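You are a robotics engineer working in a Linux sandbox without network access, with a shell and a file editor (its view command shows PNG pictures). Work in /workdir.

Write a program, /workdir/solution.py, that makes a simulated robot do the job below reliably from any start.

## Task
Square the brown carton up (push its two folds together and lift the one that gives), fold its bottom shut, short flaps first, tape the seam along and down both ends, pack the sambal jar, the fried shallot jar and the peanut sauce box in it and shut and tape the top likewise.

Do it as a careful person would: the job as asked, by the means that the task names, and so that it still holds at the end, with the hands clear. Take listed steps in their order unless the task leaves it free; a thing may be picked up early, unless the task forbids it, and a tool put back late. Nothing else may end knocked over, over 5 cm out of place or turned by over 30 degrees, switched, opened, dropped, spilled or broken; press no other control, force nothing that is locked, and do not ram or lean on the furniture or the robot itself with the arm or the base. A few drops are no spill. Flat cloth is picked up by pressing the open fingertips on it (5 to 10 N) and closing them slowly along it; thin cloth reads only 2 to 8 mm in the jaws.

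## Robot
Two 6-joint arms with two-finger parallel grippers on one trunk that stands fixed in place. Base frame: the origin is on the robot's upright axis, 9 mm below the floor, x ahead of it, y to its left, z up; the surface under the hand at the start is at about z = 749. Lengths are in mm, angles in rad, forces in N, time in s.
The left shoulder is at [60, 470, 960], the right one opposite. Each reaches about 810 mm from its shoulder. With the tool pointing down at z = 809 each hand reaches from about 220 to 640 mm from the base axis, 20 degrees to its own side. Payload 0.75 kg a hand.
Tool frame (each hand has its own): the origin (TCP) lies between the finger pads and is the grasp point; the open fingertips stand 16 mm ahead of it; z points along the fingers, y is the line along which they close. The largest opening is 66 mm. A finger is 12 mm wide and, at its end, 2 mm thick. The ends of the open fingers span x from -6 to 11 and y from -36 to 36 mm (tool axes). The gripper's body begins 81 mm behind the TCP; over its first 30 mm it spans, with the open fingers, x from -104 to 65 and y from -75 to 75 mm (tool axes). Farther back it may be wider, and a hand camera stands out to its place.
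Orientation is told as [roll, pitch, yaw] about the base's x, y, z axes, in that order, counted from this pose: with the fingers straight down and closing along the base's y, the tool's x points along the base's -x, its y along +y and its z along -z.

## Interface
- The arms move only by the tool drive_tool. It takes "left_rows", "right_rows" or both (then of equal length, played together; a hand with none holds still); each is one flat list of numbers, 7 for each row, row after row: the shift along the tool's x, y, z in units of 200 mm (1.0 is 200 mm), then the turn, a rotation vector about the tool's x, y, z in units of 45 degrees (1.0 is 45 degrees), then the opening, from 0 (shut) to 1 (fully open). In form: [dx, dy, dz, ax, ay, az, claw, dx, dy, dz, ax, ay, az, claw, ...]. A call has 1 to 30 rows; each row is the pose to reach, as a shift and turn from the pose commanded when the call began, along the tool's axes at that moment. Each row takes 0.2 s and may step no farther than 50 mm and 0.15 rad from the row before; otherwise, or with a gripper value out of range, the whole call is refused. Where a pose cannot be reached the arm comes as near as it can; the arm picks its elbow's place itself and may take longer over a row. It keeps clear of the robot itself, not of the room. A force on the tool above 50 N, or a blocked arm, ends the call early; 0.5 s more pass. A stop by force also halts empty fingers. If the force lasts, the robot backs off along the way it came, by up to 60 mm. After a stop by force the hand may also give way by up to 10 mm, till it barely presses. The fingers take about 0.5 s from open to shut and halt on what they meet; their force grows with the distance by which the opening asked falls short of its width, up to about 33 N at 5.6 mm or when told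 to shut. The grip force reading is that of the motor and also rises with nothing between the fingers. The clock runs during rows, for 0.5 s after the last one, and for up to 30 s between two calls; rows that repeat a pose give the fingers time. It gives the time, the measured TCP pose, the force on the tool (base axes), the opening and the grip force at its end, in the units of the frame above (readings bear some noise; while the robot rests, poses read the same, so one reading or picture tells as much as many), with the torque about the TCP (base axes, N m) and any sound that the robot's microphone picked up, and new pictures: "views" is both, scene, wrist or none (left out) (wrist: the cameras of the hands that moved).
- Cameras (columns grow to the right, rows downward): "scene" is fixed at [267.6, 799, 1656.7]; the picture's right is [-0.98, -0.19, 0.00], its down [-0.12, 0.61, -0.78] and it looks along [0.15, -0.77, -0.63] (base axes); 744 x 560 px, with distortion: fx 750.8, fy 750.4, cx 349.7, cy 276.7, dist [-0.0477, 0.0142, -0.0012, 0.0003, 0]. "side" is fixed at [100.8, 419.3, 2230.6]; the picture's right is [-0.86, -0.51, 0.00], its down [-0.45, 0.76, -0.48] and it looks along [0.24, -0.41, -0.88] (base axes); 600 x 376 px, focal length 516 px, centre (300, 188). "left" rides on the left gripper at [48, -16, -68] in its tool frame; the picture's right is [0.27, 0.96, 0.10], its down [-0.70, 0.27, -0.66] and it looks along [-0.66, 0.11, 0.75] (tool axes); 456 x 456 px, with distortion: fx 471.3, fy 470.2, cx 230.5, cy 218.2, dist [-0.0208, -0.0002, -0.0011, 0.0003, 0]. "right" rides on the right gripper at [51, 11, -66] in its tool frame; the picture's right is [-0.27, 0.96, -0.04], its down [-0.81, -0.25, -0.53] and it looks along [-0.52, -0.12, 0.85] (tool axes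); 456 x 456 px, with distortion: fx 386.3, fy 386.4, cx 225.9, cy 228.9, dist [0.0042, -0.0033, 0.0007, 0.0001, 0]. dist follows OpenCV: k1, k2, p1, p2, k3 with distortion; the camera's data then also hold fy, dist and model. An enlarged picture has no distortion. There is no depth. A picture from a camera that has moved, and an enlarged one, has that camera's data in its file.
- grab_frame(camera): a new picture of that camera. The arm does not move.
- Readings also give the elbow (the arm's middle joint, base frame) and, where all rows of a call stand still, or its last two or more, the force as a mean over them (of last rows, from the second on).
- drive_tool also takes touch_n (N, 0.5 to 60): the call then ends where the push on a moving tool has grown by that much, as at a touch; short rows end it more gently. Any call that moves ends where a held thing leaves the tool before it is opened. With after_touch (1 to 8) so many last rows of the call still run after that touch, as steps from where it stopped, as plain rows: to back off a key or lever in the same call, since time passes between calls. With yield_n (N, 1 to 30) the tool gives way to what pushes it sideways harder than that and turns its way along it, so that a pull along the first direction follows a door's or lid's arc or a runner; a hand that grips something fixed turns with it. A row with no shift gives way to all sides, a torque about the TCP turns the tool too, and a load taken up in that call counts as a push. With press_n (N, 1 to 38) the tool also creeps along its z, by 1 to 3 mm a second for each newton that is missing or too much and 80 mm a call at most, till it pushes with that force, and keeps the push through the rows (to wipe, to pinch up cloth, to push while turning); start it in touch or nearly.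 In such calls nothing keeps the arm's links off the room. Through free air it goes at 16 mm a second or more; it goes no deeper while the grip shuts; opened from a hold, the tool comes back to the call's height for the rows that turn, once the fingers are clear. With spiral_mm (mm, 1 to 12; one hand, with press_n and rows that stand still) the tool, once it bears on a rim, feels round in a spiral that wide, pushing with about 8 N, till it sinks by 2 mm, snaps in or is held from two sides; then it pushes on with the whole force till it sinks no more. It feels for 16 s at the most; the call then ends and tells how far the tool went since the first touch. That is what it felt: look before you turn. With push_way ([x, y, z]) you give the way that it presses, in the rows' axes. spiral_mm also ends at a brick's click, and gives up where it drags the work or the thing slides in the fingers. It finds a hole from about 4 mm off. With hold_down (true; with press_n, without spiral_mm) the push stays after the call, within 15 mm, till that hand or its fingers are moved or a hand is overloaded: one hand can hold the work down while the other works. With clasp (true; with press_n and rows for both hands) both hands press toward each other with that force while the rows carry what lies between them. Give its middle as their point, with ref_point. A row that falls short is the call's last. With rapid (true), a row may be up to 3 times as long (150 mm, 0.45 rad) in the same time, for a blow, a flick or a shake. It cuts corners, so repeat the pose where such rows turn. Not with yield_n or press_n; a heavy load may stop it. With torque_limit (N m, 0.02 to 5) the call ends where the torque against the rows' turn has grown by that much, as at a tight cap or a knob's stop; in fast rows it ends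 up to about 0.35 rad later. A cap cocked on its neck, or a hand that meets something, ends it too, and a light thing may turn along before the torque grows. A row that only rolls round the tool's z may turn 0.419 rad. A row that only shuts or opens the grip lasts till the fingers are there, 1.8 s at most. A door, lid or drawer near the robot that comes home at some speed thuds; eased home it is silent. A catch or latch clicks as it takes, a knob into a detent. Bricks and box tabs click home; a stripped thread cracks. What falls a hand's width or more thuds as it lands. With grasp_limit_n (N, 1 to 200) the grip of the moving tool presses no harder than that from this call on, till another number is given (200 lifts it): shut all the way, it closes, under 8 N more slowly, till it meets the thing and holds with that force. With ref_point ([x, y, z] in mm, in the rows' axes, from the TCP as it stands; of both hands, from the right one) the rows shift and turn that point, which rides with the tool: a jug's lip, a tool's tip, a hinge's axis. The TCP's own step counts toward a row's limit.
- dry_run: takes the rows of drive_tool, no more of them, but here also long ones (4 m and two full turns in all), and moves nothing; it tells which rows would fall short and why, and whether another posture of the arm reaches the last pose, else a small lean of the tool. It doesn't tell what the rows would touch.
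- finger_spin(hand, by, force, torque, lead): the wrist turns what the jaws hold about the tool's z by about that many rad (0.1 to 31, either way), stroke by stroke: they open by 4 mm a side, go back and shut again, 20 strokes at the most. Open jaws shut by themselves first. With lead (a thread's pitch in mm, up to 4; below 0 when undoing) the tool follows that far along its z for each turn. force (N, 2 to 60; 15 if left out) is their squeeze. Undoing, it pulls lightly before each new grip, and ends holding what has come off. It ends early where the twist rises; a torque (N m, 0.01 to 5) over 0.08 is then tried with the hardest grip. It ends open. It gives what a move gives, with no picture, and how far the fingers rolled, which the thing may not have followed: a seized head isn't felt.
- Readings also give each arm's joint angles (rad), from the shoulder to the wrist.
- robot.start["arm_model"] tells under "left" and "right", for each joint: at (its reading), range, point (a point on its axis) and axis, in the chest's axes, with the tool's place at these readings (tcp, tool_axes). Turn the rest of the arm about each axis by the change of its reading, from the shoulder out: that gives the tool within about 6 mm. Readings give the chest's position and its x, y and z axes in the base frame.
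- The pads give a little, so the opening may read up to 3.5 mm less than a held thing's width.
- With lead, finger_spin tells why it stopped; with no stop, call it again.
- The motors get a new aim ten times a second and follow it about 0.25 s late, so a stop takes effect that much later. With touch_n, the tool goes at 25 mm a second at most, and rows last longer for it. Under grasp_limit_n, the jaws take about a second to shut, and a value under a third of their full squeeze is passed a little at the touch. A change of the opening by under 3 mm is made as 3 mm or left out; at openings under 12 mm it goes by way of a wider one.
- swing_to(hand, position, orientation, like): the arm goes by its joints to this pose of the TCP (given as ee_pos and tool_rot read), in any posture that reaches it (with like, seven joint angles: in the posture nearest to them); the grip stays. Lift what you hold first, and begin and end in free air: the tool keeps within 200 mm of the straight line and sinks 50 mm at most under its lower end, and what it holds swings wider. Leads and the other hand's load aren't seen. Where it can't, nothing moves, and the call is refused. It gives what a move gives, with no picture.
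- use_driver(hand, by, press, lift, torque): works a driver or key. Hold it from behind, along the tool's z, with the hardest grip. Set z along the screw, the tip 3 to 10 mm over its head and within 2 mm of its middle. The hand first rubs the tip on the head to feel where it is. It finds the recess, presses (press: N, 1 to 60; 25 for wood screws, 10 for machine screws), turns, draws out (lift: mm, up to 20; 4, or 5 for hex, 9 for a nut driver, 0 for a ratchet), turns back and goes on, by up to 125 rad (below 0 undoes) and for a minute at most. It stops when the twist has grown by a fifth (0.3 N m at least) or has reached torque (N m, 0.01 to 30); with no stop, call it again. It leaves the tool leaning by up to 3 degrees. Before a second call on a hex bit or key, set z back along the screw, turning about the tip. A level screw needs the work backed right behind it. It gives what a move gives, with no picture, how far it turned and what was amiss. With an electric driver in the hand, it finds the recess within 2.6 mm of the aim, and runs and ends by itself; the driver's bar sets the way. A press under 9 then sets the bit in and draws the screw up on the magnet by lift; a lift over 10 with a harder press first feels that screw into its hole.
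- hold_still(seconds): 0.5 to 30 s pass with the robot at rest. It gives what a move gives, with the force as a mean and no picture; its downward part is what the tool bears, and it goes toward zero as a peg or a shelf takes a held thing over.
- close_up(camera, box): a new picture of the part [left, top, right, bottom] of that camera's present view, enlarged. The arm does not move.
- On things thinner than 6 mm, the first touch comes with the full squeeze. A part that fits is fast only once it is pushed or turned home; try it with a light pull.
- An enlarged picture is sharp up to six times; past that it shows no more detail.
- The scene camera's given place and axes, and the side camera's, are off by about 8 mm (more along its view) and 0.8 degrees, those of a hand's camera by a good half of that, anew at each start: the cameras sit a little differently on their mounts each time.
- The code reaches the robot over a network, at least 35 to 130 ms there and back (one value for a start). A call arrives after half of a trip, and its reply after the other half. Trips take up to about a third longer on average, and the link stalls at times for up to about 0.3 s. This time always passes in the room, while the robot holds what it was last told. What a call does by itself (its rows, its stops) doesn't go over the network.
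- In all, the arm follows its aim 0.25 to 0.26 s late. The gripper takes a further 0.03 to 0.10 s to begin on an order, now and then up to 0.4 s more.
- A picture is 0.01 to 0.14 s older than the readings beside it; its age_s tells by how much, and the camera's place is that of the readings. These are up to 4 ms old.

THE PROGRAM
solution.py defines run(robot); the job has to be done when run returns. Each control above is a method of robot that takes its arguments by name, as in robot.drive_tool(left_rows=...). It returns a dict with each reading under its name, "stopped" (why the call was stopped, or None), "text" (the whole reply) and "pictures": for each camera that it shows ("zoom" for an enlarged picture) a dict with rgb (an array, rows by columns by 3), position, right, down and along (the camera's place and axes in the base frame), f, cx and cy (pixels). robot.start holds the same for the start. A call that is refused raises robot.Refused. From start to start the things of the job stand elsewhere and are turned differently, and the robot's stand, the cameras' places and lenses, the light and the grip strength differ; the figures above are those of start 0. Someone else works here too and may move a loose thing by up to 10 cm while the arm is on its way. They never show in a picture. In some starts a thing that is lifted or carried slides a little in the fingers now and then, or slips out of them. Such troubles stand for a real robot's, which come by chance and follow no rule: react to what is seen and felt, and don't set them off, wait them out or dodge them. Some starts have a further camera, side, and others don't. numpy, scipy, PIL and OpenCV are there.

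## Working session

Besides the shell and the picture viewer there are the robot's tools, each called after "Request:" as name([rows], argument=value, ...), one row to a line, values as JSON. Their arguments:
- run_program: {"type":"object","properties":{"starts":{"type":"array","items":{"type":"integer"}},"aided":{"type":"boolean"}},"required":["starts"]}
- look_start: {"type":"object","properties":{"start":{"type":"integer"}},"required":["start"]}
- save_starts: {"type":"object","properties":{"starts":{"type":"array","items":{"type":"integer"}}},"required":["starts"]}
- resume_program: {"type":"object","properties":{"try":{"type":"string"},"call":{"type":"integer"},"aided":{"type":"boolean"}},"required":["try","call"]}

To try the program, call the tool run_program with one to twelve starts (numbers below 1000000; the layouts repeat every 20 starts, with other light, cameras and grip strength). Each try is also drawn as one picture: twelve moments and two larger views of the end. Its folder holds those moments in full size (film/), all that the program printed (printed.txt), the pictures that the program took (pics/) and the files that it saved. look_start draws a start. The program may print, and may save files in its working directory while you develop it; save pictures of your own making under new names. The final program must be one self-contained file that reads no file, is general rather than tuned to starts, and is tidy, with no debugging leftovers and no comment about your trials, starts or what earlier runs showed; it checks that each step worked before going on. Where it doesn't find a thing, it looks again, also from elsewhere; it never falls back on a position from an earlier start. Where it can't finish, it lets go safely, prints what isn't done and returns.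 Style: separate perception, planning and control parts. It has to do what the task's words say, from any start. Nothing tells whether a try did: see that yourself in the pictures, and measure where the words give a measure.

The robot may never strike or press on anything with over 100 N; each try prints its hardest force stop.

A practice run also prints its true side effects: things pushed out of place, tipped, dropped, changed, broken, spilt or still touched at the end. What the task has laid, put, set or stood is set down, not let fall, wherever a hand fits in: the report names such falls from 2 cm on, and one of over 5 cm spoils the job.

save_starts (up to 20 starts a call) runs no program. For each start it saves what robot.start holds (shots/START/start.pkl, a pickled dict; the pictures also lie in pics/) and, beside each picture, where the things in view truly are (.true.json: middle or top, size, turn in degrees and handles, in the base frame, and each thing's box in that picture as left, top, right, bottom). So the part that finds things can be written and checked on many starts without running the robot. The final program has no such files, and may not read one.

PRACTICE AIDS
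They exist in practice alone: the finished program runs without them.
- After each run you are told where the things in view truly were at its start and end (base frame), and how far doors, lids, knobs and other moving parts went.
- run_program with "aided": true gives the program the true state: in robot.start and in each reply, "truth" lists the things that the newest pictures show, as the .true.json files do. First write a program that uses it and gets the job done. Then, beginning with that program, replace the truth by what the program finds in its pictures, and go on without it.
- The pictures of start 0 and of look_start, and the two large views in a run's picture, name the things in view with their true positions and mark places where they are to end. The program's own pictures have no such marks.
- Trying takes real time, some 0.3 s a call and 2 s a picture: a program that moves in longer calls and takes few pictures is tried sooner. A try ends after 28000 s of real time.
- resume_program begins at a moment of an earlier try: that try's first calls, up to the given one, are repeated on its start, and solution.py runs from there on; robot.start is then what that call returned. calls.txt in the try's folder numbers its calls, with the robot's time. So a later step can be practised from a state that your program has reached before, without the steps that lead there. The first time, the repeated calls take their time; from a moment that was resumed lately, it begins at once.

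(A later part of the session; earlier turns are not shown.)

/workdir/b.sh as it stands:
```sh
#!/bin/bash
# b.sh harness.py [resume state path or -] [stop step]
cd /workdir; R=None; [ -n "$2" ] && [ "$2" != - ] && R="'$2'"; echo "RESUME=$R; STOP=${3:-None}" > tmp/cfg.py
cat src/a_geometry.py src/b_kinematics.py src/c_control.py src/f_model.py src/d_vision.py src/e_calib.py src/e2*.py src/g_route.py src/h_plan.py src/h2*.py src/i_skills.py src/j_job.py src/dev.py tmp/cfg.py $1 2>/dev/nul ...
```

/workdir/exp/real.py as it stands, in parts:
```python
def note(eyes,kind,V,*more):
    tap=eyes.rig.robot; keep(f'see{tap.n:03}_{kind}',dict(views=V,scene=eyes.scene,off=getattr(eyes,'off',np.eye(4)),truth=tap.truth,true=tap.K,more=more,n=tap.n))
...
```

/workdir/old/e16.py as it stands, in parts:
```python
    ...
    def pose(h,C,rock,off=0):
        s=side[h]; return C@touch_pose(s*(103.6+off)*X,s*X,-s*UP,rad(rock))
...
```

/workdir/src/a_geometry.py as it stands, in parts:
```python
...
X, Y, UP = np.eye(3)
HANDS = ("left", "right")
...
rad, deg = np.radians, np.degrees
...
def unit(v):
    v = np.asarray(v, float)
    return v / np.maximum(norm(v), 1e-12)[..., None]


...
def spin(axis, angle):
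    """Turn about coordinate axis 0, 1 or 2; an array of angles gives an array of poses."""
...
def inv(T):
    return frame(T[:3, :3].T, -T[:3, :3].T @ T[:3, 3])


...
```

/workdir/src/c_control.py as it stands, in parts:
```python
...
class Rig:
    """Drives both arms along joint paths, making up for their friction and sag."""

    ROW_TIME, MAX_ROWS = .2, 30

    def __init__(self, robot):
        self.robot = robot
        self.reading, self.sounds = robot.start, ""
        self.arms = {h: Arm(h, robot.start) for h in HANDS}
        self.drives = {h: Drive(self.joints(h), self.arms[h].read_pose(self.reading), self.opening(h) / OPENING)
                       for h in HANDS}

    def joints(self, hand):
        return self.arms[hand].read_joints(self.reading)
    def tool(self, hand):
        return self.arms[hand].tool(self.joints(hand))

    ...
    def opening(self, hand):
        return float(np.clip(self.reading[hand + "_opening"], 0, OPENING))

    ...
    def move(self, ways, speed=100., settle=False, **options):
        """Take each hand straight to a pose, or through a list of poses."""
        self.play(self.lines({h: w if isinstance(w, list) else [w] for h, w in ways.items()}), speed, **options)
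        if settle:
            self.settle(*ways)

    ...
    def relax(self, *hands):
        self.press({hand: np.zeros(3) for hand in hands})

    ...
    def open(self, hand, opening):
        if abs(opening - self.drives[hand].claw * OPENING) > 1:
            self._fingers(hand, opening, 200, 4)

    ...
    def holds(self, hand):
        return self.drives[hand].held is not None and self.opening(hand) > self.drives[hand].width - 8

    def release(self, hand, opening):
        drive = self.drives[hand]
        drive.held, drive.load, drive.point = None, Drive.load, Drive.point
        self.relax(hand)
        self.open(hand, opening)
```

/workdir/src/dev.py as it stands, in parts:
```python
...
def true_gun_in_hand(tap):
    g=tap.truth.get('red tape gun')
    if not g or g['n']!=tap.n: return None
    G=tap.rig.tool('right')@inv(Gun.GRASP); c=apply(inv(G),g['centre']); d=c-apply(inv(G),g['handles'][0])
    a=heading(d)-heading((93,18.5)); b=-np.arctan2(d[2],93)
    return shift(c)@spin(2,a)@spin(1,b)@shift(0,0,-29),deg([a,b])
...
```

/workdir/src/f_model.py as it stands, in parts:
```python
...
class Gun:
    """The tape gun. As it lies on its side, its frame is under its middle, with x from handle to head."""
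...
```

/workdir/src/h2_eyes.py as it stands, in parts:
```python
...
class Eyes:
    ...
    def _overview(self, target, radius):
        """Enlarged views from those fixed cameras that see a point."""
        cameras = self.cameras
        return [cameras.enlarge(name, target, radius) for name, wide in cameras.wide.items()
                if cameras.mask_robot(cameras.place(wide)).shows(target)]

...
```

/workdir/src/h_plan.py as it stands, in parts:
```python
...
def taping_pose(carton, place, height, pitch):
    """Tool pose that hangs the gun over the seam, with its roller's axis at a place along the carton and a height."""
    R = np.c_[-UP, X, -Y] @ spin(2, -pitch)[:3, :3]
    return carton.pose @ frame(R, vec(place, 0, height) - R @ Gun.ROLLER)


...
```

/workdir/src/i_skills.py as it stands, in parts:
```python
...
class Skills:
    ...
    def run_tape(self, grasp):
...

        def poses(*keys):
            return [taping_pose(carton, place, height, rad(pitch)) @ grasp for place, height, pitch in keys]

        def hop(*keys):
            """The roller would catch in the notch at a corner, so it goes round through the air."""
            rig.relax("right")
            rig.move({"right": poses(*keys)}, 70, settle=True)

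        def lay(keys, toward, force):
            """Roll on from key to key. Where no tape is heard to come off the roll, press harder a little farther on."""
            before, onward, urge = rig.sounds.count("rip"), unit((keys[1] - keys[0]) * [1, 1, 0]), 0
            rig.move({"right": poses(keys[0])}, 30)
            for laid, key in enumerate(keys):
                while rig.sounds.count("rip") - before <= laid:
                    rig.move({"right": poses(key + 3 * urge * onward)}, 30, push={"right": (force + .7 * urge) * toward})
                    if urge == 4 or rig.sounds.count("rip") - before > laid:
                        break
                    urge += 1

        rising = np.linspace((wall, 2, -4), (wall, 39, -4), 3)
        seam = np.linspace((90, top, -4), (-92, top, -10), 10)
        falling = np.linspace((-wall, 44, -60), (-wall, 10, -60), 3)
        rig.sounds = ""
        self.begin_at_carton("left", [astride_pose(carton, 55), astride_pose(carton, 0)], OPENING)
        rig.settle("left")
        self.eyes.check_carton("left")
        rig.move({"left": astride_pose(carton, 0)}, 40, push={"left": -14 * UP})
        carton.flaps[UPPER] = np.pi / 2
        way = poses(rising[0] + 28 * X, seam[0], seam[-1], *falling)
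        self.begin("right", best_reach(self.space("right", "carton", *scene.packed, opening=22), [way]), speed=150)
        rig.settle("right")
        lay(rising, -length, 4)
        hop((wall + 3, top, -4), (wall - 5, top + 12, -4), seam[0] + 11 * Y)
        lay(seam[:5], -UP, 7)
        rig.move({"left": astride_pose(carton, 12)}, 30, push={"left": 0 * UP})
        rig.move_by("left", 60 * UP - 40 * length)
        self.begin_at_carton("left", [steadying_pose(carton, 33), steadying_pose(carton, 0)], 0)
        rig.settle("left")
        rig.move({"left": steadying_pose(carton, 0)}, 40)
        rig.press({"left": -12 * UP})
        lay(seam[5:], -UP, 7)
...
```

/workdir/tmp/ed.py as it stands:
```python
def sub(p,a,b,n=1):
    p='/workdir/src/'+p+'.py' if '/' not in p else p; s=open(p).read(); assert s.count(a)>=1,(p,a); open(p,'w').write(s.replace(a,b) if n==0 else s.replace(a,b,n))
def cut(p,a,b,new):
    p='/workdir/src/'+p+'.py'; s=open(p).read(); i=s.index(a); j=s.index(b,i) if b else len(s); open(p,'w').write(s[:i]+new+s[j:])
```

```bash
cd /workdir && cat src/e2_wire.py; cat src/dev.py exp/real.py; cat tmp/off.py tmp/mock.py tmp/ed.py; cat ls.sh t.sh
```

```text
# ======================================================================================
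# Perception: finding things by their edges
# ======================================================================================

def placed(pose, edges):
    """Edges are rows of a point, a tangent and the outward normals of the two faces that meet there."""
    edges = edges @ pose[:3, :3].T
    edges[:, 0] += pose[:3, 3]
    return edges


@functools.cache
def cube_edges(counts):
    axes, rows = np.eye(3), []
    for i, a, b in itertools.product(range(3), (-1, 1), (-1, 1)):
        first, second = a * axes[i - 1], b * axes[i - 2]
        rows += [[first + second + t * axes[i], axes[i], first, second] for t in np.linspace(-1, 1, 2 * counts[i] + 1)[1::2]]
    return np.array(rows)


def box_edges(box, counts):
    edges = cube_edges(tuple(counts)).copy()
    edges[:, 0] *= box.half
    return placed(box.pose, edges)


def ring_edges(pose, centre, radius, count, top=True):
    """The rim of an upright cylinder's top, or else of its foot."""
    out = spin(2, np.arange(count) * 2 * np.pi / count)[:, :3, 0]
    return placed(pose, np.stack([centre + radius * out, np.cross(UP, out), out, 0 * out + UP if top else out], 1))


class Wire:
    """Points on a thing's edges."""

    def __init__(self, thing):
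        pose, self.solids = thing.pose, []
        if isinstance(thing, Carton):
            self.solids = thing.panels()
            parts = [box_edges(panel, (panel.half / 7).astype(int)) for panel in self.solids]
            for end, side in np.argwhere(np.abs(thing.flaps) < .4):      # an unbent crease hardly shows
                flap = 4 + 4 * end + side
                for part, sign in ((parts[side], 1), (parts[flap], -1)):
                    part[(sign * part[:, 2:] @ self.solids[flap].pose[:3, 2]).max(1) > .7, 2:] = 0
            for flap in (4 + FAR, 4 + NEAR) if thing.shut(UPPER) else ():  # the tape's edges show instead of the seam
                tip = self.solids[flap].pose[:3, 2]
                parts[flap][(parts[flap][:, 2:] @ tip).max(1) > .7, 0] -= Gun.TAPE / 2 * tip
        elif isinstance(thing, Gun):
            self.solids = [Box(pose @ shift(Gun.ROLL + 29 * UP), vec(45, 45, 24))]
            parts = [ring_edges(pose, Gun.ROLL + 54 * UP, Gun.ROLL_RADIUS, 36),
                     ring_edges(pose, Gun.ROLL + 55 * UP, 37, 28),
                     ring_edges(pose, Gun.ROLLER + 26 * UP, Gun.ROLLER_RADIUS, 10),
                     box_edges(Box.spanning((-153, -28.5, 13), (-22, -7, 44), pose), (14, 2, 0))]
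        elif thing.round:
            lid, height = thing.LID * thing.size[0] / 2, thing.size[2]
            parts = [ring_edges(pose, height * UP, lid, 32), ring_edges(pose, (height - 13.5) * UP, lid, 20, top=False)]
        else:
            parts = [box_edges(thing.box(), (10, 6, 4))]
        edges = np.concatenate(parts)
        self.points, self.tangents, self.faces = edges[:, 0], edges[:, 1], edges[:, 2:]

    def seen(self, view, others=()):
        """Which points neither the thing itself nor some other boxes hide."""
        seen = (np.einsum("nfk,nk->nf", self.faces, unit(view.eye - self.points)) > .1).any(1)
        for box in (*self.solids, *others):
            seen &= ~box.hides(self.points + .4 * self.faces.sum(1), view.eye)
        return seen


def moved(thing, x, y, yaw):
    return replace(thing, pose=shift(x, y, 0) @ about(thing.pose[:3, 3], yaw * UP) @ thing.pose)


class Sight:
    """Some views of a place, in which things are looked for. Boxes round other things may be given."""

    def __init__(self, views, place, others=()):
        self.views, self.others, self.fields = views, others, {}
        self.pixels = [norm(view.eye - place) / view.focal[0] for view in views]

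    def _field(self, index, cell):
        if (index, cell) not in self.fields:
            view, scale = self.views[index], min(1, self.pixels[index] / cell)
            tones, room = (cv2.resize(image, None, fx=scale, fy=scale, interpolation=cv2.INTER_AREA)
                           for image in (view.tones(.5), np.float32(view.room > 1)))
            self.fields[index, cell] = edge_directions(tones, room > .99, .9), scale
        return self.fields[index, cell]

    def _likeness(self, index, wire, cell, offsets, every=1):
        """For each offset of a wire, how much of it lies on edges of a view, at a coarseness (mm)."""
        view = self.views[index]
        seen = np.flatnonzero(wire.seen(view, self.others))[::every]
        if not len(seen):
            return np.zeros(len(offsets))
        x, y = view.outline(wire.points[seen], wire.tangents[seen])[1].T
        directions, scale = self._field(index, cell)
        found = sample(directions, (view.project(wire.points[seen] + offsets[:, None]) + .5) * scale - .5)
        return (found * np.c_[x * x - y * y, 2 * x * y]).sum((1, 2))

    def likeness(self, thing, cell, toll=0.):
        """How much of a thing's edges the views have, less a toll for each edge point that they should show."""
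        wire = Wire(thing)
        return sum(self._likeness(index, wire, cell, np.zeros((1, 3)))[0] - toll * self._shown(index, wire)
                   for index in range(len(self.views)))

    def _shown(self, index, wire):
        return (wire.seen(self.views[index], self.others) & self.views[index].shows(wire.points, 4)).sum()

    def agreement(self, thing):
        """How well (up to 1) a thing's edges lie on those of the views; little, if few of them are shown."""
        wire, total, shown = Wire(thing), 0, 0
        for index, view in enumerate(self.views):
            slack = np.array(list(itertools.product((-1.2, 0, 1.2), repeat=2))) @ view.pose[:3, :2].T
            total += self._likeness(index, wire, 1.2, slack).max()
            shown += self._shown(index, wire)
        return total / max(shown, 24)

    def candidates(self, thing, half, yaws, cell, count):
        """The likeliest places for a thing within some half widths of where it is, turned by one of some angles."""
        offsets = Plan(np.zeros(3), half, 1.5 * cell).points.reshape(-1, 3)
        wires = [Wire(moved(thing, 0, 0, yaw)) for yaw in yaws]
        scores = np.array([sum(self._likeness(index, wire, cell, offsets, 1 + len(wire.points) // 400)
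                               for index in range(len(self.views))) for wire in wires])
        best, found = scores.max(0), []
        for _ in range(count):
            k = best.argmax()
            found.append(moved(thing, *offsets[k, :2], yaws[scores[:, k].argmax()]))
            best[norm(offsets - offsets[k]) < 5 * cell] = -np.inf
        return found

    def fit(self, make, doubt, reaches=(6, 4, 2.5, 2)):
        """The thing, made from unknowns with some doubt about zero, whose edges lie best on those of the views.

        Each view may be off by a little on its own.
        """
        count, scale = len(doubt), np.r_[doubt, [1.5] * 2 * len(self.views)]
        unknowns = 0 * scale

        def shifted(points, v):
            return [points + view.pose[:3, :2] @ step for view, step in zip(self.views, v[count:].reshape(-1, 2))]

        def misses(v):
            each = zip(found, shifted(Wire(make(v[:count])).points, v), self.pixels)
            return np.concatenate([edges.misses(points) * min(1, pixel / .7) for edges, points, pixel in each])

        for reach in reaches:
            wire = Wire(make(unknowns[:count]))
            found = [Edges(view, points, wire.tangents, max(2, round(reach / pixel)), wire.seen(view, self.others))
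                     for view, points, pixel in zip(self.views, shifted(wire.points, unknowns), self.pixels)]
            tight = np.r_[doubt, scale[count:] * min(1, (2.5 / reach) ** 3)]
            unknowns, _ = solve(misses, unknowns, tight, reach / 4, mean=0 * scale, rounds=1)
        return make(unknowns[:count])


def surest(sight, things, enough):
    """The thing that agrees best with the views, or None if it does not agree well enough."""
    score, thing = max(((sight.agreement(thing), thing) for thing in things), key=lambda pair: pair[0], default=(0, None))
    return thing if score > enough else None


def redness(views, jar):
    lid = apply(jar.pose, jar.size[2] * UP)
    return np.median([sample(view.tones(2), view.project(lid))[1] for view in views if view.shows(lid)] or [0])


def fit_good(sight, good, doubt=3.):
    """A good fitted to the views, with some doubt (mm) about its size."""
    def make(v):
        wider = good.size * [1, 1, 0] * v[3] / good.size[1]
        return replace(moved(good, v[0], v[1], 0 if good.round else v[2]), size=good.size + wider + v[4] * UP)
    return sight.fit(make, vec(10, 10, .2, doubt, doubt), (4, 3, 2, 2))


def find_jars(views, place, half):
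    """Jars within some half widths of a place on the table, the surest first."""
    sight, found = Sight(views, place), []
    for height in (70, 75, 80):
        jar = Good("jar", shift(place), vec(54, 54, height), True)
        found += [fit_good(sight, there) for there in sight.candidates(jar, half, [0], 2.6, 4)]
    jars = []
    for score, jar in sorted(((sight.agreement(jar), jar) for jar in found), key=lambda pair: -pair[0]):
        if score > .58 and all(gap(jar.pose, other.pose)[0] > 45 for other in jars):
            jars.append(jar)
    return jars


def find_box(views, place, half):
    """The green box within some half widths of a place on the table, or None."""
    plan, green = Plan(place + 25 * UP, half, 5.), 0
    for view in views:
        _, red, yellow = np.moveaxis(view.tones(1), -1, 0)
        mask = np.float32((red < -.25) & (yellow > 0) & (view.room > 0))
        green = green + np.sqrt(cv2.GaussianBlur(plan.draw(view, mask), (0, 0), 5))
    place = plan.points.reshape(-1, 3)[np.argmax(green)] - 25 * UP
    sight, found = Sight(views, place), []
    box = Good(BOX, shift(place), vec(85, 50, 40), False)
    for rough in sight.candidates(box, (36, 36), rad(np.arange(0, 180, 6)), 3, 2):
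        for wider, higher in itertools.product((.94, 1, 1.06), (.95, 1.05)):
            sized = replace(rough, size=box.size * [wider, wider, higher])
            found.append(fit_good(sight, sight.candidates(sized, (12, 12), rad([-3, 0, 3]), 2, 1)[0]))
    return surest(sight, found, .6)


def fit_gun(sight, gun):
    return sight.fit(lambda v: moved(gun, *v), vec(10, 10, .1))


def find_gun(views, place, half):
    """The tape gun, found by its roll within some half widths of a place on the table, or None."""
    plan = Plan(place + 55 * UP, half, 3.)
    rims = np.concatenate([ring_edges(np.eye(4), 0, radius, 48) for radius in (37, Gun.ROLL_RADIUS)])
    _, roll, _ = plan.match(sum(plan.edge_field(view, 3) for view in views), edge_pattern(rims[:, 0], rims[:, 1]), [0])
    sight = Sight(views, roll[:3, 3])
    guns = [Gun(roll @ spin(2, yaw) @ shift(-Gun.ROLL - 55 * UP)) for yaw in rad(np.arange(0, 360, 2))]
    return surest(sight, [fit_gun(sight, max(guns, key=lambda gun: sight.likeness(gun, 3)))], .65)


def fit_carton(sight, carton):
    """The carton fitted to the views: its place and, as far as they are free, its skew and its upper flaps."""
    def make(v):
        return replace(moved(carton, *v[:3]), skew=carton.skew + v[3], flaps=carton.flaps + [v[4:], np.zeros(4)])
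    stiff = carton.skew > rad(80) or carton.shut(UPPER)
    return sight.fit(make, np.r_[10, 10, .1, vec(.05, .1, .1, .1, .1) * (.02 if stiff else 1)], (7, 5, 3, 2, 2))


def reshaped(sight, carton):
    """The carton in the shape that suits the views best: lying, with any skew; standing, with its upper flaps at any angle."""
    def best(shapes):
        return max([carton, *shapes], key=lambda shape: sight.likeness(shape, 2, .15) + 8 * (shape is carton))

    if not carton.standing():
        return best(replace(carton, skew=skew) for skew in rad(np.arange(-44, 90, 3)))
    for side in (FAR, NEAR, 0, 2):
        this = np.outer([1, 0], np.arange(4) == side)
        carton = best(replace(carton, flaps=np.where(this, angle, carton.flaps)) for angle in rad(np.arange(-90, 91, 5)))
    return carton


def find_carton(views, guesses, others):
    """The carton at or near one of some guesses of its state, or None."""
    sight = Sight(views, guesses[0].bounds().pose[:3, 3], others)

    def search(shapes, half, yaws, count):
        return [fit_carton(sight, sight.candidates(rough, (6, 6), rad([-1.5, 0, 1.5]), 2, 1)[0])
                for shape in shapes for rough in sight.candidates(shape, (half, half), rad(yaws), 4, count)]

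    found = search(guesses, 12, np.arange(-6, 7, 2), 1)
    if not surest(sight, found, .5):
        skewed = [] if guesses[-1].standing() else [replace(guesses[-1], skew=skew) for skew in rad(np.arange(-15, 80, 15))]
        found += search(guesses + skewed, 120, np.arange(-30, 31, 3), 2)
    return surest(sight, [fit_carton(sight, reshaped(sight, max(found, key=sight.agreement)))], .37)


def tape_contrast(views, carton):
    """Along the upper seam and down both ends, how much warmer the tape's way looks than the board beside it."""
    x, _, z = Carton.OUTER
    places = [(vec(along_seam, 0, z), UP) for along_seam in range(-90, 91, 20)]
    places += [(vec(end * x, 0, height), end * X) for end in (-1, 1) for height in (40, 24, 8)]
    points, normals = np.swapaxes(places, 0, 1)
    points, contrast = apply(carton.pose, points + np.multiply.outer([[-12, 12], [-42, 42]], Y)[:, :, None]), 0
    for view in views:
        tape, board = sample(view.tones(2) @ WARMTH, view.project(points)).mean(1)
        facing = (unit(view.eye - points[0, 0]) * (normals @ carton.pose[:3, :3].T)).sum(1) > .2
        contrast = np.maximum(contrast, (tape - board) * (facing & view.shows(points).all((0, 1))))
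    return contrast


def find_near(sight, thing):
    """A thing of known size and shape within a centimetre or so of where it is thought to be, or None."""
    round_jar = isinstance(thing, Good) and thing.round
    rough = sight.candidates(thing, (15, 15), [0] if round_jar else rad([-4, -2, 0, 2, 4]), 2, 2)
    doubt = vec(10, 10, 1e-4 if round_jar else .1)
    return surest(sight, [sight.fit(lambda v: moved(there, *v), doubt, (4, 3, 2, 2)) for there in rough], .44)

# ---------------- development helpers ----------------
import pickle, time, sys, os, builtins, traceback, io
np.set_printoptions(precision=1, suppress=True, linewidth=200)
def print(*a,f='log.txt'):
    for name in {f,'trace.txt'}:
        with open(name,'a') as o: builtins.print(*a,file=o)
def ints(v): return '('+','.join(str(int(round(x))) for x in v)+')'
class Tap:
    """wraps the robot: counts calls, keeps the truth"""
    def __init__(s,robot,n=0):
        s._r=robot; s.n=n; s.truth={}; s.start=robot.start; s.Refused=robot.Refused; s.rig=None; s.K=None; s._note(robot.start)
    def _note(s,r):
        for t in r.get('truth',[]): s.truth[t['name']]=dict(t,n=s.n)
        s.K=true_carton(s) or s.K
        odd=[l for l in r['text'].split('\n') if not l.startswith(('left_','right_','chest','time','stops so far','taken')) and 'joints allow' not in l and 'times; it has' not in l and l not in('heard: rip','heard: snap') and l]
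        if odd: print('  !!',s.n,odd)
    def __getattr__(s,name):
        f=getattr(s._r,name)
        def call(**kw):
            s.n+=1; r=f(**kw); s._note(r)
            if s.rig and name in('drive_tool','hold_still'):
                s.rig.reading=r; st=[x for x in traceback.extract_stack() if x.name in SKILLS][-1:]
                o=f'[{s.n}] '+''.join(f'{x.name[:6]}:{x.lineno} ' for x in st)+cstate(s)
                for h in HANDS:
                    if h+'_rows' in kw: o+=f" |{h[0]} e{ints(s.rig.lag(h))} p{ints(s.rig.drives[h].push)} o{s.rig.opening(h):.0f}"
                if s.rig.drives['right'].held is not None and len(s.rig.drives['right'].held)>5: o+=gstate(s)
                print(o,r.get('heard') or '',f='trace.txt')
            return r
        return call
SKILLS=[n for n in vars(Skills) if n not in('begin','begin_at_carton','space')]
def fresh(tap): return {k[13:]:t for k,t in tap.truth.items() if k.startswith('brown carton') and t['n']==tap.n}
def true_carton(tap):
    """Carton with z toward its top; None if too little is in view"""
    T=fresh(tap); A={k[13:]:t for k,t in tap.truth.items() if k.startswith('brown carton')}
    ws=sorted([(t['n'],rad(90-(180-t['now'] if k=='back wall' else t['now']))) for k,t in A.items() if k.endswith('wall')]); sk=ws[-1][1] if ws else rad(88)
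    sn,cs=np.sin(sk),np.cos(sk)
    loc={'front':(0,71.8),'back':(140*sn,70-140*cs-1.8),'left':(-100+70*sn-1.8*cs,70-70*cs-1.8*sn),'right':(100+70*sn+1.8*cs,70-70*cs+1.8*sn)}; P,Q=[],[]
    for k,t in T.items():
        w=k.split()
        if k=='': P.append((0,71.8,0)); Q.append(t['centre'])
        elif w[-1]=='wall': P.append((*loc[w[0]],0)); Q.append(t['centre'])
        elif w[-1]=='flap': P.append((*loc[w[0]],(48 if w[0] in('front','back') else 44.2)*(1 if w[1]=='top' else -1))); Q.append(t['pivot'])
    P,Q=np.array(P,float),np.array(Q,float)
    if len(P)<3 or np.linalg.svd(P-P.mean(0))[1][1]<15:
        c=T.get('')
        return Carton.lying(planar(*c['centre'][:2],c['centre'][2]-1.8,rad(c['yaw'])),sk) if c and c['centre'][2]-c['foot_top_z'][0]<5 else None
    R=Rotation.align_vectors(Q-Q.mean(0),P-P.mean(0))[0].as_matrix()
    fl=rad([[A.get(f'{s} {e} flap',{'now':0})['now'] for s in('right','front','left','back')] for e in('top','bottom')])
    K=Carton(frame(R,Q.mean(0)-R@P.mean(0)),fl)
    if R[2,2]<.7: K=K.turned_over(); K.skew=sk
    return K
def cstate(tap):
    K=tap.K
    if K is None: return 'C?'
    return f'C{ints(K.pose[:3,3])} y{deg(heading(K.pose[:,0])):.0f} t{deg(np.arccos(np.clip(K.pose[2,2],-1,1))):.0f} s{deg(K.skew):.0f} f{ints(deg(K.flaps[0]))}'
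def true_gun_in_hand(tap):
    g=tap.truth.get('red tape gun')
    if not g or g['n']!=tap.n: return None
    G=tap.rig.tool('right')@inv(Gun.GRASP); c=apply(inv(G),g['centre']); d=c-apply(inv(G),g['handles'][0])
    a=heading(d)-heading((93,18.5)); b=-np.arctan2(d[2],93)
    return shift(c)@spin(2,a)@spin(1,b)@shift(0,0,-29),deg([a,b])
def gstate(tap):
    K=tap.K; D=true_gun_in_hand(tap); G=tap.rig.tool('right')@inv(Gun.GRASP); V=inv(K.pose) if K else np.eye(4)
    return f' rigid{ints(apply(V@G,Gun.ROLLER))}'+(f' true{ints(apply(V@G@D[0],Gun.ROLLER))} tw{ints(D[1])}' if D else '')
def save_view(v,name,points=(),scale=1):
    im=v.rgb[...,::-1].copy()
    if len(points): im[v.room==0]=im[v.room==0]*.7+np.array([60,0,0])
    if scale!=1: im=cv2.resize(im,None,fx=scale,fy=scale,interpolation=cv2.INTER_CUBIC)
    for P,col in zip(points,((255,0,0),(0,255,0),(0,0,255))):
        for a in (v.project(P)+.5)*scale-.5:
            if np.abs(a).max()<5000: cv2.circle(im,tuple(np.round(a).astype(int)),1,col,-1)
    cv2.imwrite(name+'.png',im)
class Pk(pickle.Pickler):
    def persistent_id(s,o):
        if isinstance(o,type) and globals().get(o.__name__) is o and o.__module__==Rig.__module__: return o.__name__
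        if isinstance(o,Tap): return '*robot'
class Un(pickle.Unpickler):
    def persistent_load(s,p): return s.robot if p=='*robot' else globals()[p]
def keep(name,obj):
    with open(name+'.pkl','wb') as f: Pk(f).dump(obj)
def fetch(path,robot=None):
    u=Un(open(path,'rb')); u.robot=robot; return u.load()
GOODS=('fried shallot jar','sambal jar','peanut sauce box')
def things(tap):
    return ' '.join(f"{n.split()[-2][:4]}{ints(t['centre'])}t{t['tilt']}" for n,t in tap.truth.items() if n in GOODS+('red tape gun',))
def _vget(s): return {k:v for k,v in vars(s).items() if k not in('colour','room','cache')}|{'clear':np.packbits(s.room>0,1)}
def _vset(s,d):
    clear=np.unpackbits(d.pop('clear'),1)[:,:d['rgb'].shape[1]]; T=d['told']
    View.__init__(s,dict(rgb=d['rgb'],f=1,cx=1,cy=1,right=T[:3,0],down=T[:3,1],along=T[:3,2],position=T[:3,3]),d['camera']); vars(s).update(d); s.set_clear(clear)
View.__getstate__=_vget; View.__setstate__=_vset
def note(eyes,kind,V,*more):
    tap=eyes.rig.robot; keep(f'see{tap.n:03}_{kind}',dict(views=V,scene=eyes.scene,off=getattr(eyes,'off',np.eye(4)),truth=tap.truth,true=tap.K,more=more,n=tap.n))
def terr(eyes,t):
    tap=eyes.rig.robot; off=getattr(eyes,'off',np.eye(4))
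    if t is None: return 'NONE'
    if not tap.truth: return ints(t.pose[:3,3])
    if isinstance(t,Carton): K=tap.K; return f'e{ints((t.pose-off@K.pose)[:3,3])} y{deg(wrap(heading(t.pose[:,0])-heading(K.pose[:,0]))):.0f} s{deg(t.skew-K.skew):.0f} f{ints(deg(t.flaps[0]-K.flaps[0]))}'
    return min((ints(t.pose[:2,3]-apply(off,g['centre'])[:2]) for n,g in tap.truth.items() if n in GOODS+('red tape gun',)),key=lambda s:norm(vec(*eval(s))))
def spy(eyes):
    G=globals(); tap=eyes.rig.robot; last=[0]; su=surest
    def s2(sight,things,enough): r=su(sight,things,enough); last[0]=max([sight.agreement(t) for t in things]+[0]); return r
    G['surest']=s2
    def wrapf(name):
        f=G[name]
        def g(*a,**k):
            a=(*a,*k.values())
            V=a[0].views if name=='find_near' else a[1] if name=='calibrate' else a[0]; t0=time.process_time()
            if name not in('find_jars','find_box','find_gun') or eyes.scene.corner is not None: note(eyes,name[5:],V,*(a[1:] if name!='calibrate' else (a[0],a[2])),*([a[0].others] if name=='find_near' else []))
            r=f(*a); dt=time.process_time()-t0; cams=''.join(v.camera[0 if v.camera in HANDS else 1] for v in V)
            if name=='calibrate':
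                if tap.truth: eyes.off=shift(r[0][:3,3]-(tap.K.base(tap.truth['sambal jar']['foot_top_z'][0])@shift(70,0,0))[:3,3])
                print('calibrated',len(r[1]),len(V),ints(getattr(eyes,'off',np.eye(4))[:3,3]))
            elif name!='find_fixtures': print(f'  [{tap.n}] {name} {cams} {type(a[1]).__name__[:4]} {last[0]:.2f}',[terr(eyes,t) for t in (r if isinstance(r,list) else [r])],f'{dt:.0f}s',f='see.txt')
            return r
        G[name]=g
    for name in('calibrate','find_near','find_jars','find_box','find_gun','find_carton','find_fixtures'): wrapf(name)
def run(robot):
    tap=Tap(robot)
    if RESUME: job,i,tap.n,T=fetch('/workdir/runs/'+RESUME,tap); tap.truth={**T,**{k:dict(t,n=tap.n) for k,t in tap.truth.items()}}; job.rig.reading=robot.start; tap.K=tap.K or job.scene.carton
    else: job,i=Job(tap),0
    tap.rig=job.rig; spy(job.eyes)
    for i,(name,done,act) in list(enumerate(job.steps()))[i:STOP]:
        t0=time.time(); n0=tap.n; s0=len(job.rig.sounds)
        def logged():
            keep(f'state{tap.n}',(job,i,tap.n,tap.truth))
            try: act()
            except Trouble as e: print(f'  @{tap.n}',[(f.name,f.lineno) for f in traceback.extract_tb(e.__traceback__)[2:5]],cstate(tap)); raise
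        try: job.achieve(name,done,logged)
        except Exception as e:
            print(f'{n0}-{tap.n} {name} FAILED',repr(e),[(f.name,f.lineno) for f in traceback.extract_tb(e.__traceback__)[2:]],cstate(tap)); keep('fail',(job,i,tap.n,tap.truth))
            for c in job.eyes.cameras.wide: tap.grab_frame(camera=c)
            return
        S=job.rig.sounds
        print(f'{n0}-{tap.n} {act.__name__} {time.time()-t0:.0f}s',cstate(tap) if 1<i<11 else '',things(tap) if i in(8,) else '',f"rips {S.count('rip')} snaps {S.count('snap')}" if 'tape its' in name else '')
import pickle,os,numpy as np
os.makedirs('/tmp/mock',exist_ok=True); _p=print
exec(compile(open('/workdir/solution.py').read(),'/workdir/solution.py','exec')); print=lambda *a,f=0,**k:_p(*a,**k)
def load(path): return fetch('/workdir/runs/'+path)[0]
"""offline dry run with a perfect robot and a world that follows the plans: python3 tmp/mock.py RUN/stateN.pkl ..."""
exec(open('/workdir/tmp/t2.py').read()); os.chdir('/tmp/mock')
Rig.joints=lambda s,h: s.drives[h].goal
Rig.opening=lambda s,h: s.drives[h].claw*66 or s.w.get(h,0)
def _grip(s,h,force=200): s.drives[h].claw=0; s.w[h]=21 if force==200 else 44; return s.w[h]
def _open(s,h,o): s.drives[h].claw=o/66; s.w[h]=0
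Rig.grip=_grip; Rig.open=_open; Rig.w={}
Rig.lag=lambda s,h: vec(0,0,4*('depth' in sys._getframe(1).f_locals))
class R:
    Refused=KeyError
    def __getattr__(s,n): return lambda **k: dict(stopped=None,text='',heard='rip')
Eyes._confirm=lambda s,n,t,v:t
for n in('find_box','find_jars','find_gun','find_packed','find_carton'): setattr(Eyes,n,lambda *a:None)
Eyes._overview=lambda *a:[]; Cameras.take=lambda *a:None
def mock(job,a=0,b=None):
    for name,done,act in job.steps()[a:b]:
        try:
            for k in range(4):
                if not done(): act()
            assert done()
        except Exception as e: return f'FAIL {name} {e!r} {[(f.name,f.lineno) for f in traceback.extract_tb(e.__traceback__)[1:]]}'
    return 'ok'
if __name__=='__main__':
  for path in sys.argv[1:]:
    job,i,n,T=fetch('/workdir/runs/'+path,R()); t0=time.time(); print(path,mock(job,i),round(time.time()-t0))
def sub(p,a,b,n=1):
    p='/workdir/src/'+p+'.py' if '/' not in p else p; s=open(p).read(); assert s.count(a)>=1,(p,a); open(p,'w').write(s.replace(a,b) if n==0 else s.replace(a,b,n))
def cut(p,a,b,new):
    p='/workdir/src/'+p+'.py'; s=open(p).read(); i=s.index(a); j=s.index(b,i) if b else len(s); open(p,'w').write(s[:i]+new+s[j:])
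#!/bin/bash
# ls.sh n [width]: logs of the last n runs
for R in $(ls /workdir/runs | tail -$1); do echo "== $R"; grep -v "heard: snap'" /workdir/runs/$R/log.txt | cut -c1-${2:-260}; done
#!/bin/bash
# t.sh from to [width] [run]: trace lines of the last run
R=${4:-$(ls /workdir/runs | tail -1)}
awk -v a=$1 -v b=$2 'match($0,/^\[[0-9]+\]/){n=substr($0,2,RLENGTH-2)+0; if(n>=a&&n<=b)print}' /workdir/runs/$R/trace.txt | cut -c1-${3:-170}
```

```bash
cd /workdir && ./t.sh 283 375 200 056_start9 | sed -E 's/ t[0-9]+ s0//; s/run_ta/r/' | cut -c1-175 | head -84; ls runs/056_start9 | tr '\n' ' ' | cut -c1-600; nproc
```

```text
[284] clasp_:2247 C(421,14,859) y-93 t0 s2 f(88,52,88,52) |l e(-1,1,2) p(0,0,0) o60 
[285] clasp_:2247 C(421,14,859) y-93 t0 s2 f(88,52,88,52) |l e(0,-1,0) p(0,0,0) o60 
[287] clasp_:2247 C(421,14,859) y-93 t0 s2 f(88,52,88,52) |l e(1,0,1) p(0,0,0) o60 
[288] clasp_:2247 C(421,14,859) y-93 t0 s2 f(88,52,88,52) |r e(1,-1,1) p(0,0,0) o60 
[289] clasp_:2247 C(421,14,859) y-93 t0 s2 f(88,52,88,52) |r e(0,0,1) p(0,0,0) o60 
[290] clasp_:2248 C(421,14,859) y-93 t0 s2 f(88,52,88,52) |l e(0,0,1) p(0,0,0) o60 
[291] clasp_:2248 C(421,14,859) y-93 t0 s2 f(88,52,88,52) |l e(-2,0,-2) p(0,0,0) o60 
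[292] clasp_:2248 C(421,14,859) y-93 t0 s2 f(88,52,88,52) |l e(0,0,1) p(0,0,0) o60 
[297] clasp_:2250 C(421,14,859) y-93 t0 s2 f(88,52,88,52) |l e(0,0,-1) p(0,0,0) o60 |r e(2,-1,1) p(0,0,0) o60 
[298] clasp_:2251 C(421,13,859) y-93 f(87,51,87,51) |l e(0,-1,-1) p(0,-8,0) o60 |r e(1,0,1) p(0,8,0) o60 
[299] clasp_:2252 C(420,13,874) y-93 f(87,51,87,51) |l e(-1,-1,-1) p(0,-8,0) o60 |r e(-1,0,-1) p(0,8,0) o60 
[300] clasp_:2253 C(414,-55,873) y-64 f(87,51,87,51) |l e(-1,1,-3) p(4,-7,0) o60 |r e(-1,2,1) p(-4,7,0) o60 
[301] clasp_:2254 C(414,-55,859) y-64 f(87,51,87,51) |l e(-2,1,-1) p(4,-7,0) o60 |r e(0,3,1) p(-4,7,0) o60 
[302] clasp_:2256 C(415,-57,859) y-64 f(87,51,87,51) |l e(-1,-1,-1) p(0,0,0) o60 |r e(1,0,-1) p(0,0,0) o60 
[303] clasp_:2257 C(415,-57,859) y-64 f(87,51,87,51) |l e(-1,-1,0) p(0,0,0) o60 |r e(0,1,1) p(0,0,0) o60 
[304] C(415,-57,859) y-64 f(87,51,87,51) |l e(-1,0,0) p(0,0,0) o60 
[306] C(415,-57,859) y-64 f(87,51,87,51) |l e(1,0,-3) p(0,0,0) o60 
[307] C(415,-57,859) y-64 f(87,51,87,51) |l e(0,0,-1) p(0,0,0) o66 
[309] C(415,-57,859) y-64 f(87,51,87,51) |r e(1,-1,1) p(0,0,0) o60 
[310] C(415,-57,859) y-64 f(87,51,87,51) |r e(1,-1,1) p(0,0,0) o66 
[313] grip_g:2362 C(415,-57,859) y-64 f(87,51,87,51) |r e(1,-1,1) p(0,0,0) o44 
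[314] grip_g:2362 C(415,-57,859) y-64 f(87,51,87,51) |r e(0,-1,1) p(0,0,0) o44 
[315] grip_g:2363 C(415,-57,859) y-64 f(87,51,87,51) |r e(1,-1,0) p(0,0,0) o44 
[317] grip_g:2367 C(415,-57,859) y-64 f(87,51,87,51) |r e(-1,0,0) p(0,0,0) o44 
[318] grip_g:2368 C(415,-57,859) y-64 f(87,51,87,51) |r e(-1,0,0) p(0,0,0) o22 
[319] tape_s:2390 C(415,-57,859) y-64 f(87,51,87,51) |r e(33,-56,-179) p(0,0,0) o22 rigid(507,-90,-19) true(517,-97,-31) tw(0,5) 
[320] tape_s:2390 C(415,-57,859) y-64 f(87,51,87,51) |r e(-1,-1,-1) p(0,0,0) o22 rigid(421,-159,-8) true(436,-166,-8) tw(0,5) 
[321] r:2439 C(415,-57,859) y-64 f(87,51,87,51) |l e(0,0,0) p(0,0,0) o66 rigid(421,-160,-9) true(435,-168,-8) tw(0,5) 
[324] r:2442 C(415,-57,859) y-64 f(90,90,90,90) |l e(-2,1,1) p(0,0,-14) o64 rigid(421,-160,-9) true(435,-168,-8) tw(0,5) 
[325] r:2445 C(415,-57,859) y-64 f(90,90,90,90) |r e(1,-1,-5) p(0,0,0) o22 rigid(145,3,-4) true(145,14,-1) tw(0,5) 
[326] r:2446 C(415,-57,859) y-64 f(90,90,90,90) |r e(1,-1,2) p(0,0,0) o22 rigid(146,6,3) true(146,16,7) tw(0,5) 
[327] r:2446 C(415,-57,859) y-64 f(90,90,90,90) |r e(-1,1,-1) p(0,0,0) o22 rigid(143,5,1) true(144,16,4) tw(1,5) 
[328] r:2446 C(415,-57,859) y-64 f(90,90,90,90) |r e(0,-1,-1) p(0,0,0) o22 rigid(145,4,0) true(146,14,3) tw(0,5) 
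[329] r:2446 C(415,-57,859) y-64 f(90,90,90,90) |r e(-1,2,2) p(0,0,0) o22 rigid(143,6,4) true(143,17,7) tw(0,5) 
[330] r:2447 C(415,-57,859) y-64 f(90,90,90,90) |r e(0,-1,0) p(0,0,0) o22 rigid(117,5,2) true(118,14,4) tw(1,5) 
[331] r:2447 C(415,-57,859) y-64 f(90,90,90,90) |r e(-2,3,-1) p(-2,4,0) o22 rigid(111,4,1) true(114,16,4) tw(1,5) 
[332] r:2447 C(415,-57,859) y-64 f(90,90,90,90) |r e(-4,5,-1) p(-2,4,0) o22 rigid(106,2,3) true(115,15,5) tw(3,5) 
[333] r:2447 C(415,-57,859) y-64 f(90,90,90,90) |r e(-6,8,0) p(-2,5,0) o22 rigid(102,2,9) true(114,13,9) tw(4,5) 
[334] r:2447 C(416,-58,859) y-64 f(90,90,90,90) |r e(-8,10,0) p(-3,5,0) o23 rigid(98,1,11) true(115,12,11) tw(6,5) 
[335] r:2447 C(416,-58,859) y-64 f(90,90,90,90) |r e(-9,12,-1) p(-3,6,0) o23 rigid(94,0,13) true(115,11,13) tw(7,5) rip
[336] r:2447 C(416,-58,859) y-64 f(90,90,90,90) |r e(-10,14,-3) p(-3,6,0) o23 rigid(91,-1,31) true(115,9,30) tw(8,4) 
[337] r:2447 C(416,-58,859) y-64 f(90,90,90,90) |r e(-15,19,6) p(-3,6,0) o23 rigid(82,0,58) true(106,11,57) tw(8,4) rip
[338] r:2448 C(416,-58,859) y-64 f(90,90,90,90) |r e(-3,4,7) p(0,0,0) o22 rigid(110,6,57) true(112,12,56) tw(1,3) 
[339] r:2448 C(416,-58,859) y-64 f(90,90,90,90) |r e(0,0,-2) p(0,0,0) o22 rigid(90,3,70) true(92,10,69) tw(1,4) 
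[340] r:2448 C(416,-58,859) y-64 f(90,90,90,90) |r e(0,-1,-1) p(0,0,0) o22 rigid(91,4,72) true(93,10,71) tw(1,3) 
[341] r:2449 C(416,-58,859) y-64 f(90,90,90,90) |r e(0,0,2) p(0,0,0) o22 rigid(91,6,64) true(93,13,63) tw(1,3) 
[342] r:2449 C(416,-58,859) y-64 f(90,90,90,90) |r e(0,1,2) p(0,0,-7) o22 rigid(91,7,64) true(93,14,63) tw(1,4) rip
[343] r:2449 C(416,-58,859) y-64 f(90,90,90,90) |r e(4,-3,2) p(0,0,-7) o22 rigid(76,7,63) true(77,13,63) tw(0,3) rip
[344] r:2449 C(416,-58,859) y-64 f(90,90,90,90) |r e(3,-3,2) p(0,0,-7) o22 rigid(56,7,63) true(56,12,63) tw(0,3) rip
[345] r:2449 C(416,-58,859) y-64 f(90,90,90,90) |r e(3,-2,2) p(0,0,-7) o22 rigid(34,7,63) true(36,14,63) tw(1,4) rip
[346] r:2449 C(416,-58,859) y-64 f(90,90,90,90) |r e(4,-2,2) p(0,0,-7) o22 rigid(14,8,63) true(15,13,63) tw(1,3) rip
[347] r:2450 C(416,-58,859) y-64 f(90,90,90,90) |l e(-1,0,-1) p(0,0,0) o66 rigid(13,8,63) true(15,13,63) tw(1,3) 
[348] r:2451 C(416,-58,859) y-64 f(90,90,90,90) |l e(0,0,1) p(0,0,0) o66 rigid(13,8,63) true(15,13,63) tw(1,3) 
[349] r:2452 C(416,-58,859) y-64 f(90,90,90,90) |l e(-2,3,-1) p(0,0,0) o0 rigid(13,8,63) true(13,14,63) tw(0,3) 
[350] r:2452 C(416,-58,859) y-64 f(90,90,90,90) |l e(0,0,0) p(0,0,0) o0 rigid(13,8,63) true(13,14,63) tw(0,3) 
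[351] r:2454 C(416,-58,859) y-64 f(90,90,90,90) |l e(1,0,0) p(0,0,0) o0 rigid(13,8,63) true(13,14,63) tw(0,3) 
[352] r:2455 C(416,-58,859) y-64 f(90,90,90,90) |l e(1,0,-3) p(0,0,-12) o0 rigid(13,7,63) true(13,14,63) tw(0,3) 
[353] r:2456 C(416,-58,859) y-64 f(90,90,90,90) |r e(4,-2,2) p(0,0,-7) o22 rigid(-7,7,63) true(-7,14,63) tw(0,3) rip
[354] r:2456 C(416,-58,859) y-64 f(90,90,90,90) |r e(4,-2,2) p(0,0,-7) o22 rigid(-27,7,63) true(-27,13,63) tw(0,3) rip
[355] r:2456 C(416,-58,859) y-64 f(90,90,90,90) |r e(4,-2,2) p(0,0,-7) o22 rigid(-46,7,63) true(-47,15,63) tw(0,4) rip
[356] r:2456 C(416,-58,859) y-64 f(90,90,90,90) |r e(4,-3,2) p(0,0,-7) o22 rigid(-66,7,63) true(-66,15,63) tw(0,3) rip
[357] r:2456 C(416,-58,859) y-64 f(90,90,90,90) |r e(4,-3,2) p(0,0,-7) o22 rigid(-86,7,63) true(-87,14,63) tw(0,3) rip
[358] r:2457 C(416,-58,859) y-64 f(90,90,90,90) |r e(1,-1,2) p(0,0,0) o22 rigid(-90,5,63) true(-89,14,63) tw(0,4) 
[359] r:2457 C(416,-58,859) y-64 f(90,90,90,90) |r e(0,0,-4) p(0,0,0) o22 rigid(-125,3,39) true(-123,9,41) tw(0,3) 
[360] r:2457 C(416,-58,859) y-64 f(90,90,90,90) |r e(1,-1,-3) p(0,0,0) o22 rigid(-123,3,41) true(-122,10,42) tw(0,3) 
[361] r:2457 C(416,-58,859) y-64 f(90,90,90,90) |r e(0,0,6) p(0,0,0) o22 rigid(-126,4,49) true(-126,10,50) tw(0,3) 
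[362] r:2457 C(416,-58,859) y-64 f(90,90,90,90) |r e(0,-1,-4) p(0,0,0) o22 rigid(-124,3,40) true(-124,11,41) tw(0,3) 
[363] r:2457 C(416,-58,859) y-64 f(90,90,90,90) |r e(0,0,-1) p(0,0,0) o22 rigid(-125,4,44) true(-124,12,44) tw(0,3) 
[364] r:2458 C(416,-58,859) y-64 f(90,90,90,90) |r e(-2,2,-1) p(0,0,0) o22 rigid(-118,4,43) true(-117,12,42) tw(0,3) 
[365] r:2458 C(416,-58,859) y-64 f(90,90,90,90) |r e(10,-4,1) p(2,-4,0) o23 rigid(-107,9,45) true(-116,14,33) tw(-5,2) 
[366] r:2458 C(416,-58,859) y-64 f(90,90,90,90) |r e(12,-6,-1) p(2,-4,0) o23 rigid(-103,9,42) true(-117,15,23) tw(-7,3) 
[367] r:2458 C(416,-58,859) y-64 f(90,90,90,90) |r e(15,-7,-2) p(2,-5,0) o24 rigid(-99,10,39) true(-117,13,17) tw(-9,2) 
[368] r:2458 C(416,-58,859) y-64 f(90,90,90,90) |r e(17,-9,-6) p(3,-5,0) o24 rigid(-96,10,34) true(-115,15,9) tw(-10,2) 
[369] r:2458 C(416,-58,859) y-64 f(90,90,90,90) |r e(21,-11,-3) p(3,-6,0) o25 rigid(-93,12,33) true(-117,19,4) tw(-12,3) 
[370] r:2458 C(416,-58,859) y-64 f(90,90,90,90) |r e(22,-10,-1) p(3,-6,0) o25 rigid(-93,13,18) true(-116,20,-11) tw(-12,3) 
[371] r:2458 C(416,-58,859) y-64 f(90,90,90,90) |r e(22,-11,-1) p(3,-6,0) o25 rigid(-92,12,1) true(-117,19,-29) tw(-12,3) 
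[372] r:2461 C(416,-58,859) y-64 f(90,90,90,90) |r e(24,-12,-3) p(2,-4,0) o25 rigid(-89,14,11) true(-121,20,-14) tw(-13,2) 
[373] r:2461 C(416,-58,859) y-64 f(90,90,90,90) |r e(20,-11,-3) p(2,-4,0) o25 rigid(-91,12,11) true(-125,19,-10) tw(-13,3) 
[374] r:2461 C(416,-58,859) y-64 f(90,90,90,90) |r e(16,-10,0) p(2,-4,0) o25 rigid(-92,11,12) true(-130,19,-4) tw(-13,3) 
[375] r:2461 C(416,-58,859) y-64 f(90,90,90,90) |r e(14,-9,2) p(2,-4,0) o25 rigid(-95,12,14) true(-132,20,2) tw(-12,3) 
calls.txt fail.pkl film film.png log.txt pics printed.txt see.txt see041_rate.pkl see059_fixtures.pkl see063_near.pkl see082_near.pkl see098_near.pkl see109_box.pkl see118_near.pkl see133_near.pkl see148_jars.pkl see151_box.pkl see156_near.pkl see167_carton.pkl see177_near.pkl see206_carton.pkl see217_near.pkl see233_carton.pkl see239_near.pkl see283_carton.pkl see296_near.pkl see312_carton.pkl see316_near.pkl see323_near.pkl see391_gun.pkl see397_carton.pkl see402_carton.pkl see405_jars.pkl see408_box.pkl see412_gun.pkl see415_near.pkl see426_near.pkl see492_gun.pkl see498_carton.pkl see504_c
2
```

```bash
cd /workdir && cat > tmp/e1.py <<'EOF'
exec(open('/workdir/tmp/ed.py').read())
sub('c_control','''    def release(self, hand, opening):''','''    def twist(self, hand):
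        """How far a held thing has given way about the tool's z, as told by how far it pries the fingers apart."""
        drive, R = self.drives[hand], self.tool(hand)[:3, :3]
        mass, balance = drive.load
        moment = np.cross(drive.point, drive.push @ R) + np.cross(balance, -9.81 * mass * UP @ R)
        return np.sign(moment[2]) * np.clip((self.opening(hand) - drive.width) / self.PRY, 0, .3)

    def release(self, hand, opening):''')
sub('c_control','''    ROW_TIME, MAX_ROWS = .2, 30
''','''    ROW_TIME, MAX_ROWS = .2, 30
    PRY = 14.                        # mm of opening for each rad that a bar turns between the fingers
''')
cut('i_skills','''        def poses(*keys):
            return [taping''','''        rig.sounds = ""''','''        def poses(*keys):
            hold = grasp @ spin(2, -rig.twist("right"))
            return [taping_pose(carton, place, height, rad(pitch)) @ hold for place, height, pitch in keys]

        def hop(*keys):
            """The roller would catch in the notch at a corner, so it goes round through the air."""
            rig.relax("right")
            rig.move({"right": poses(*keys)}, 70, settle=True)

        def lay(keys, toward, force):
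            """Roll on from key to key. Where no tape is heard to come off the roll, roll to and fro, ever harder."""
            before, onward, more = rig.sounds.count("rip"), unit((keys[1] - keys[0]) * [1, 1, 0]), 0
            rig.move({"right": poses(keys[0])}, 30)
            for laid, key in enumerate(keys):
                for farther in (0, 1, 3, -2, 5, -4, 7, 0):
                    rig.move({"right": poses(key + farther * onward)}, 30, push={"right": (force + more) * toward})
                    if rig.sounds.count("rip") - before > laid:
                        break
                    more = min(more + .4, 2.5)

        rising = np.linspace((wall, 0, 10), (wall, 37, 10), 3)
        seam = np.linspace((90, top, -4), (-92, top, -10), 10)
        falling = np.linspace((-wall, 40, -62), (-wall, 3, -62), 3)
''')
sub('i_skills','''        way = poses(rising[0] + 28 * X, seam[0], seam[-1], *falling)''','''        way = poses((wall + 15, top + 10, 0), rising[0] + 15 * X, seam[0], seam[-1], *falling)''')
sub('i_skills','''        lay(rising, -length, 4)
        hop((wall + 3, top, -4),''','''        grasp = self.eyes.check_hold(grasp)
        rig.move({"right": poses(rising[0] + 15 * X)}, 70, settle=True)
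        lay(rising, -length, 4)
        hop((wall + 3, top, 4),''')
open('/workdir/src/h2_eyes.py','a').write('''
    def check_hold(self, grasp):
        """The right hand's pose on the gun that it holds."""
        gun = Gun(self.rig.tool("right") @ inv(grasp))
        views = [*map(self.cameras.take, HANDS), *self._overview(gun.pose[:3, 3], 200)]
        note(self, 'hold', views, self.rig.tool("right"), true_gun_in_hand(self.rig.robot))
        return grasp
''')
sub('dev','''o{s.rig.opening(h):.0f}"''','''o{s.rig.opening(h):.0f}"+(f" tw{deg(s.rig.twist(h)):.0f} F{r[h+'_finger_force']:.0f}" if s.rig.drives[h].held is not None else '')''')
EOF
python3 tmp/e1.py && ./b.sh exp/real.py 056_start9/state283.pkl 6 && grep -n "rips\|Trying\|!!" runs/056_start9/log.txt | tail -12 | cut -c1-220; for r in 283 413 510; do ./t.sh $r $((r+100)) 300 056_start9 | grep -oE "(rip|snap)" | tr '\n' ' '; echo; done
```

```text
8:Trying to tape its bottom: the tape has a gap
10:Trying to tape its bottom: the tape has a gap
12:Trying to tape its bottom: the tape has a gap
13:  !! 646 ['heard: rip, rip']
14:  !! 685 ['heard: snap, rip']
16:Trying to tape its bottom: the tape has a gap
18:Trying to tape its bottom: the tape has a gap
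19:  !! 925 ['stopped in row 6 (right hand): the force on the tool passed its limit at 53 N (the readings are from after the stop); the commanded pose is now the measured one']
21:Trying to tape its bottom: stopped in row 6 (right hand): the force on the tool passed its limit at 53 N (the readings are from after the stop); the commanded pose is now the measured one
rip rip rip rip rip rip rip rip rip rip rip rip rip rip rip rip rip snap 
rip rip rip rip rip rip rip rip rip rip rip rip rip rip rip rip snap 
rip rip rip rip rip rip rip snap rip snap 
```

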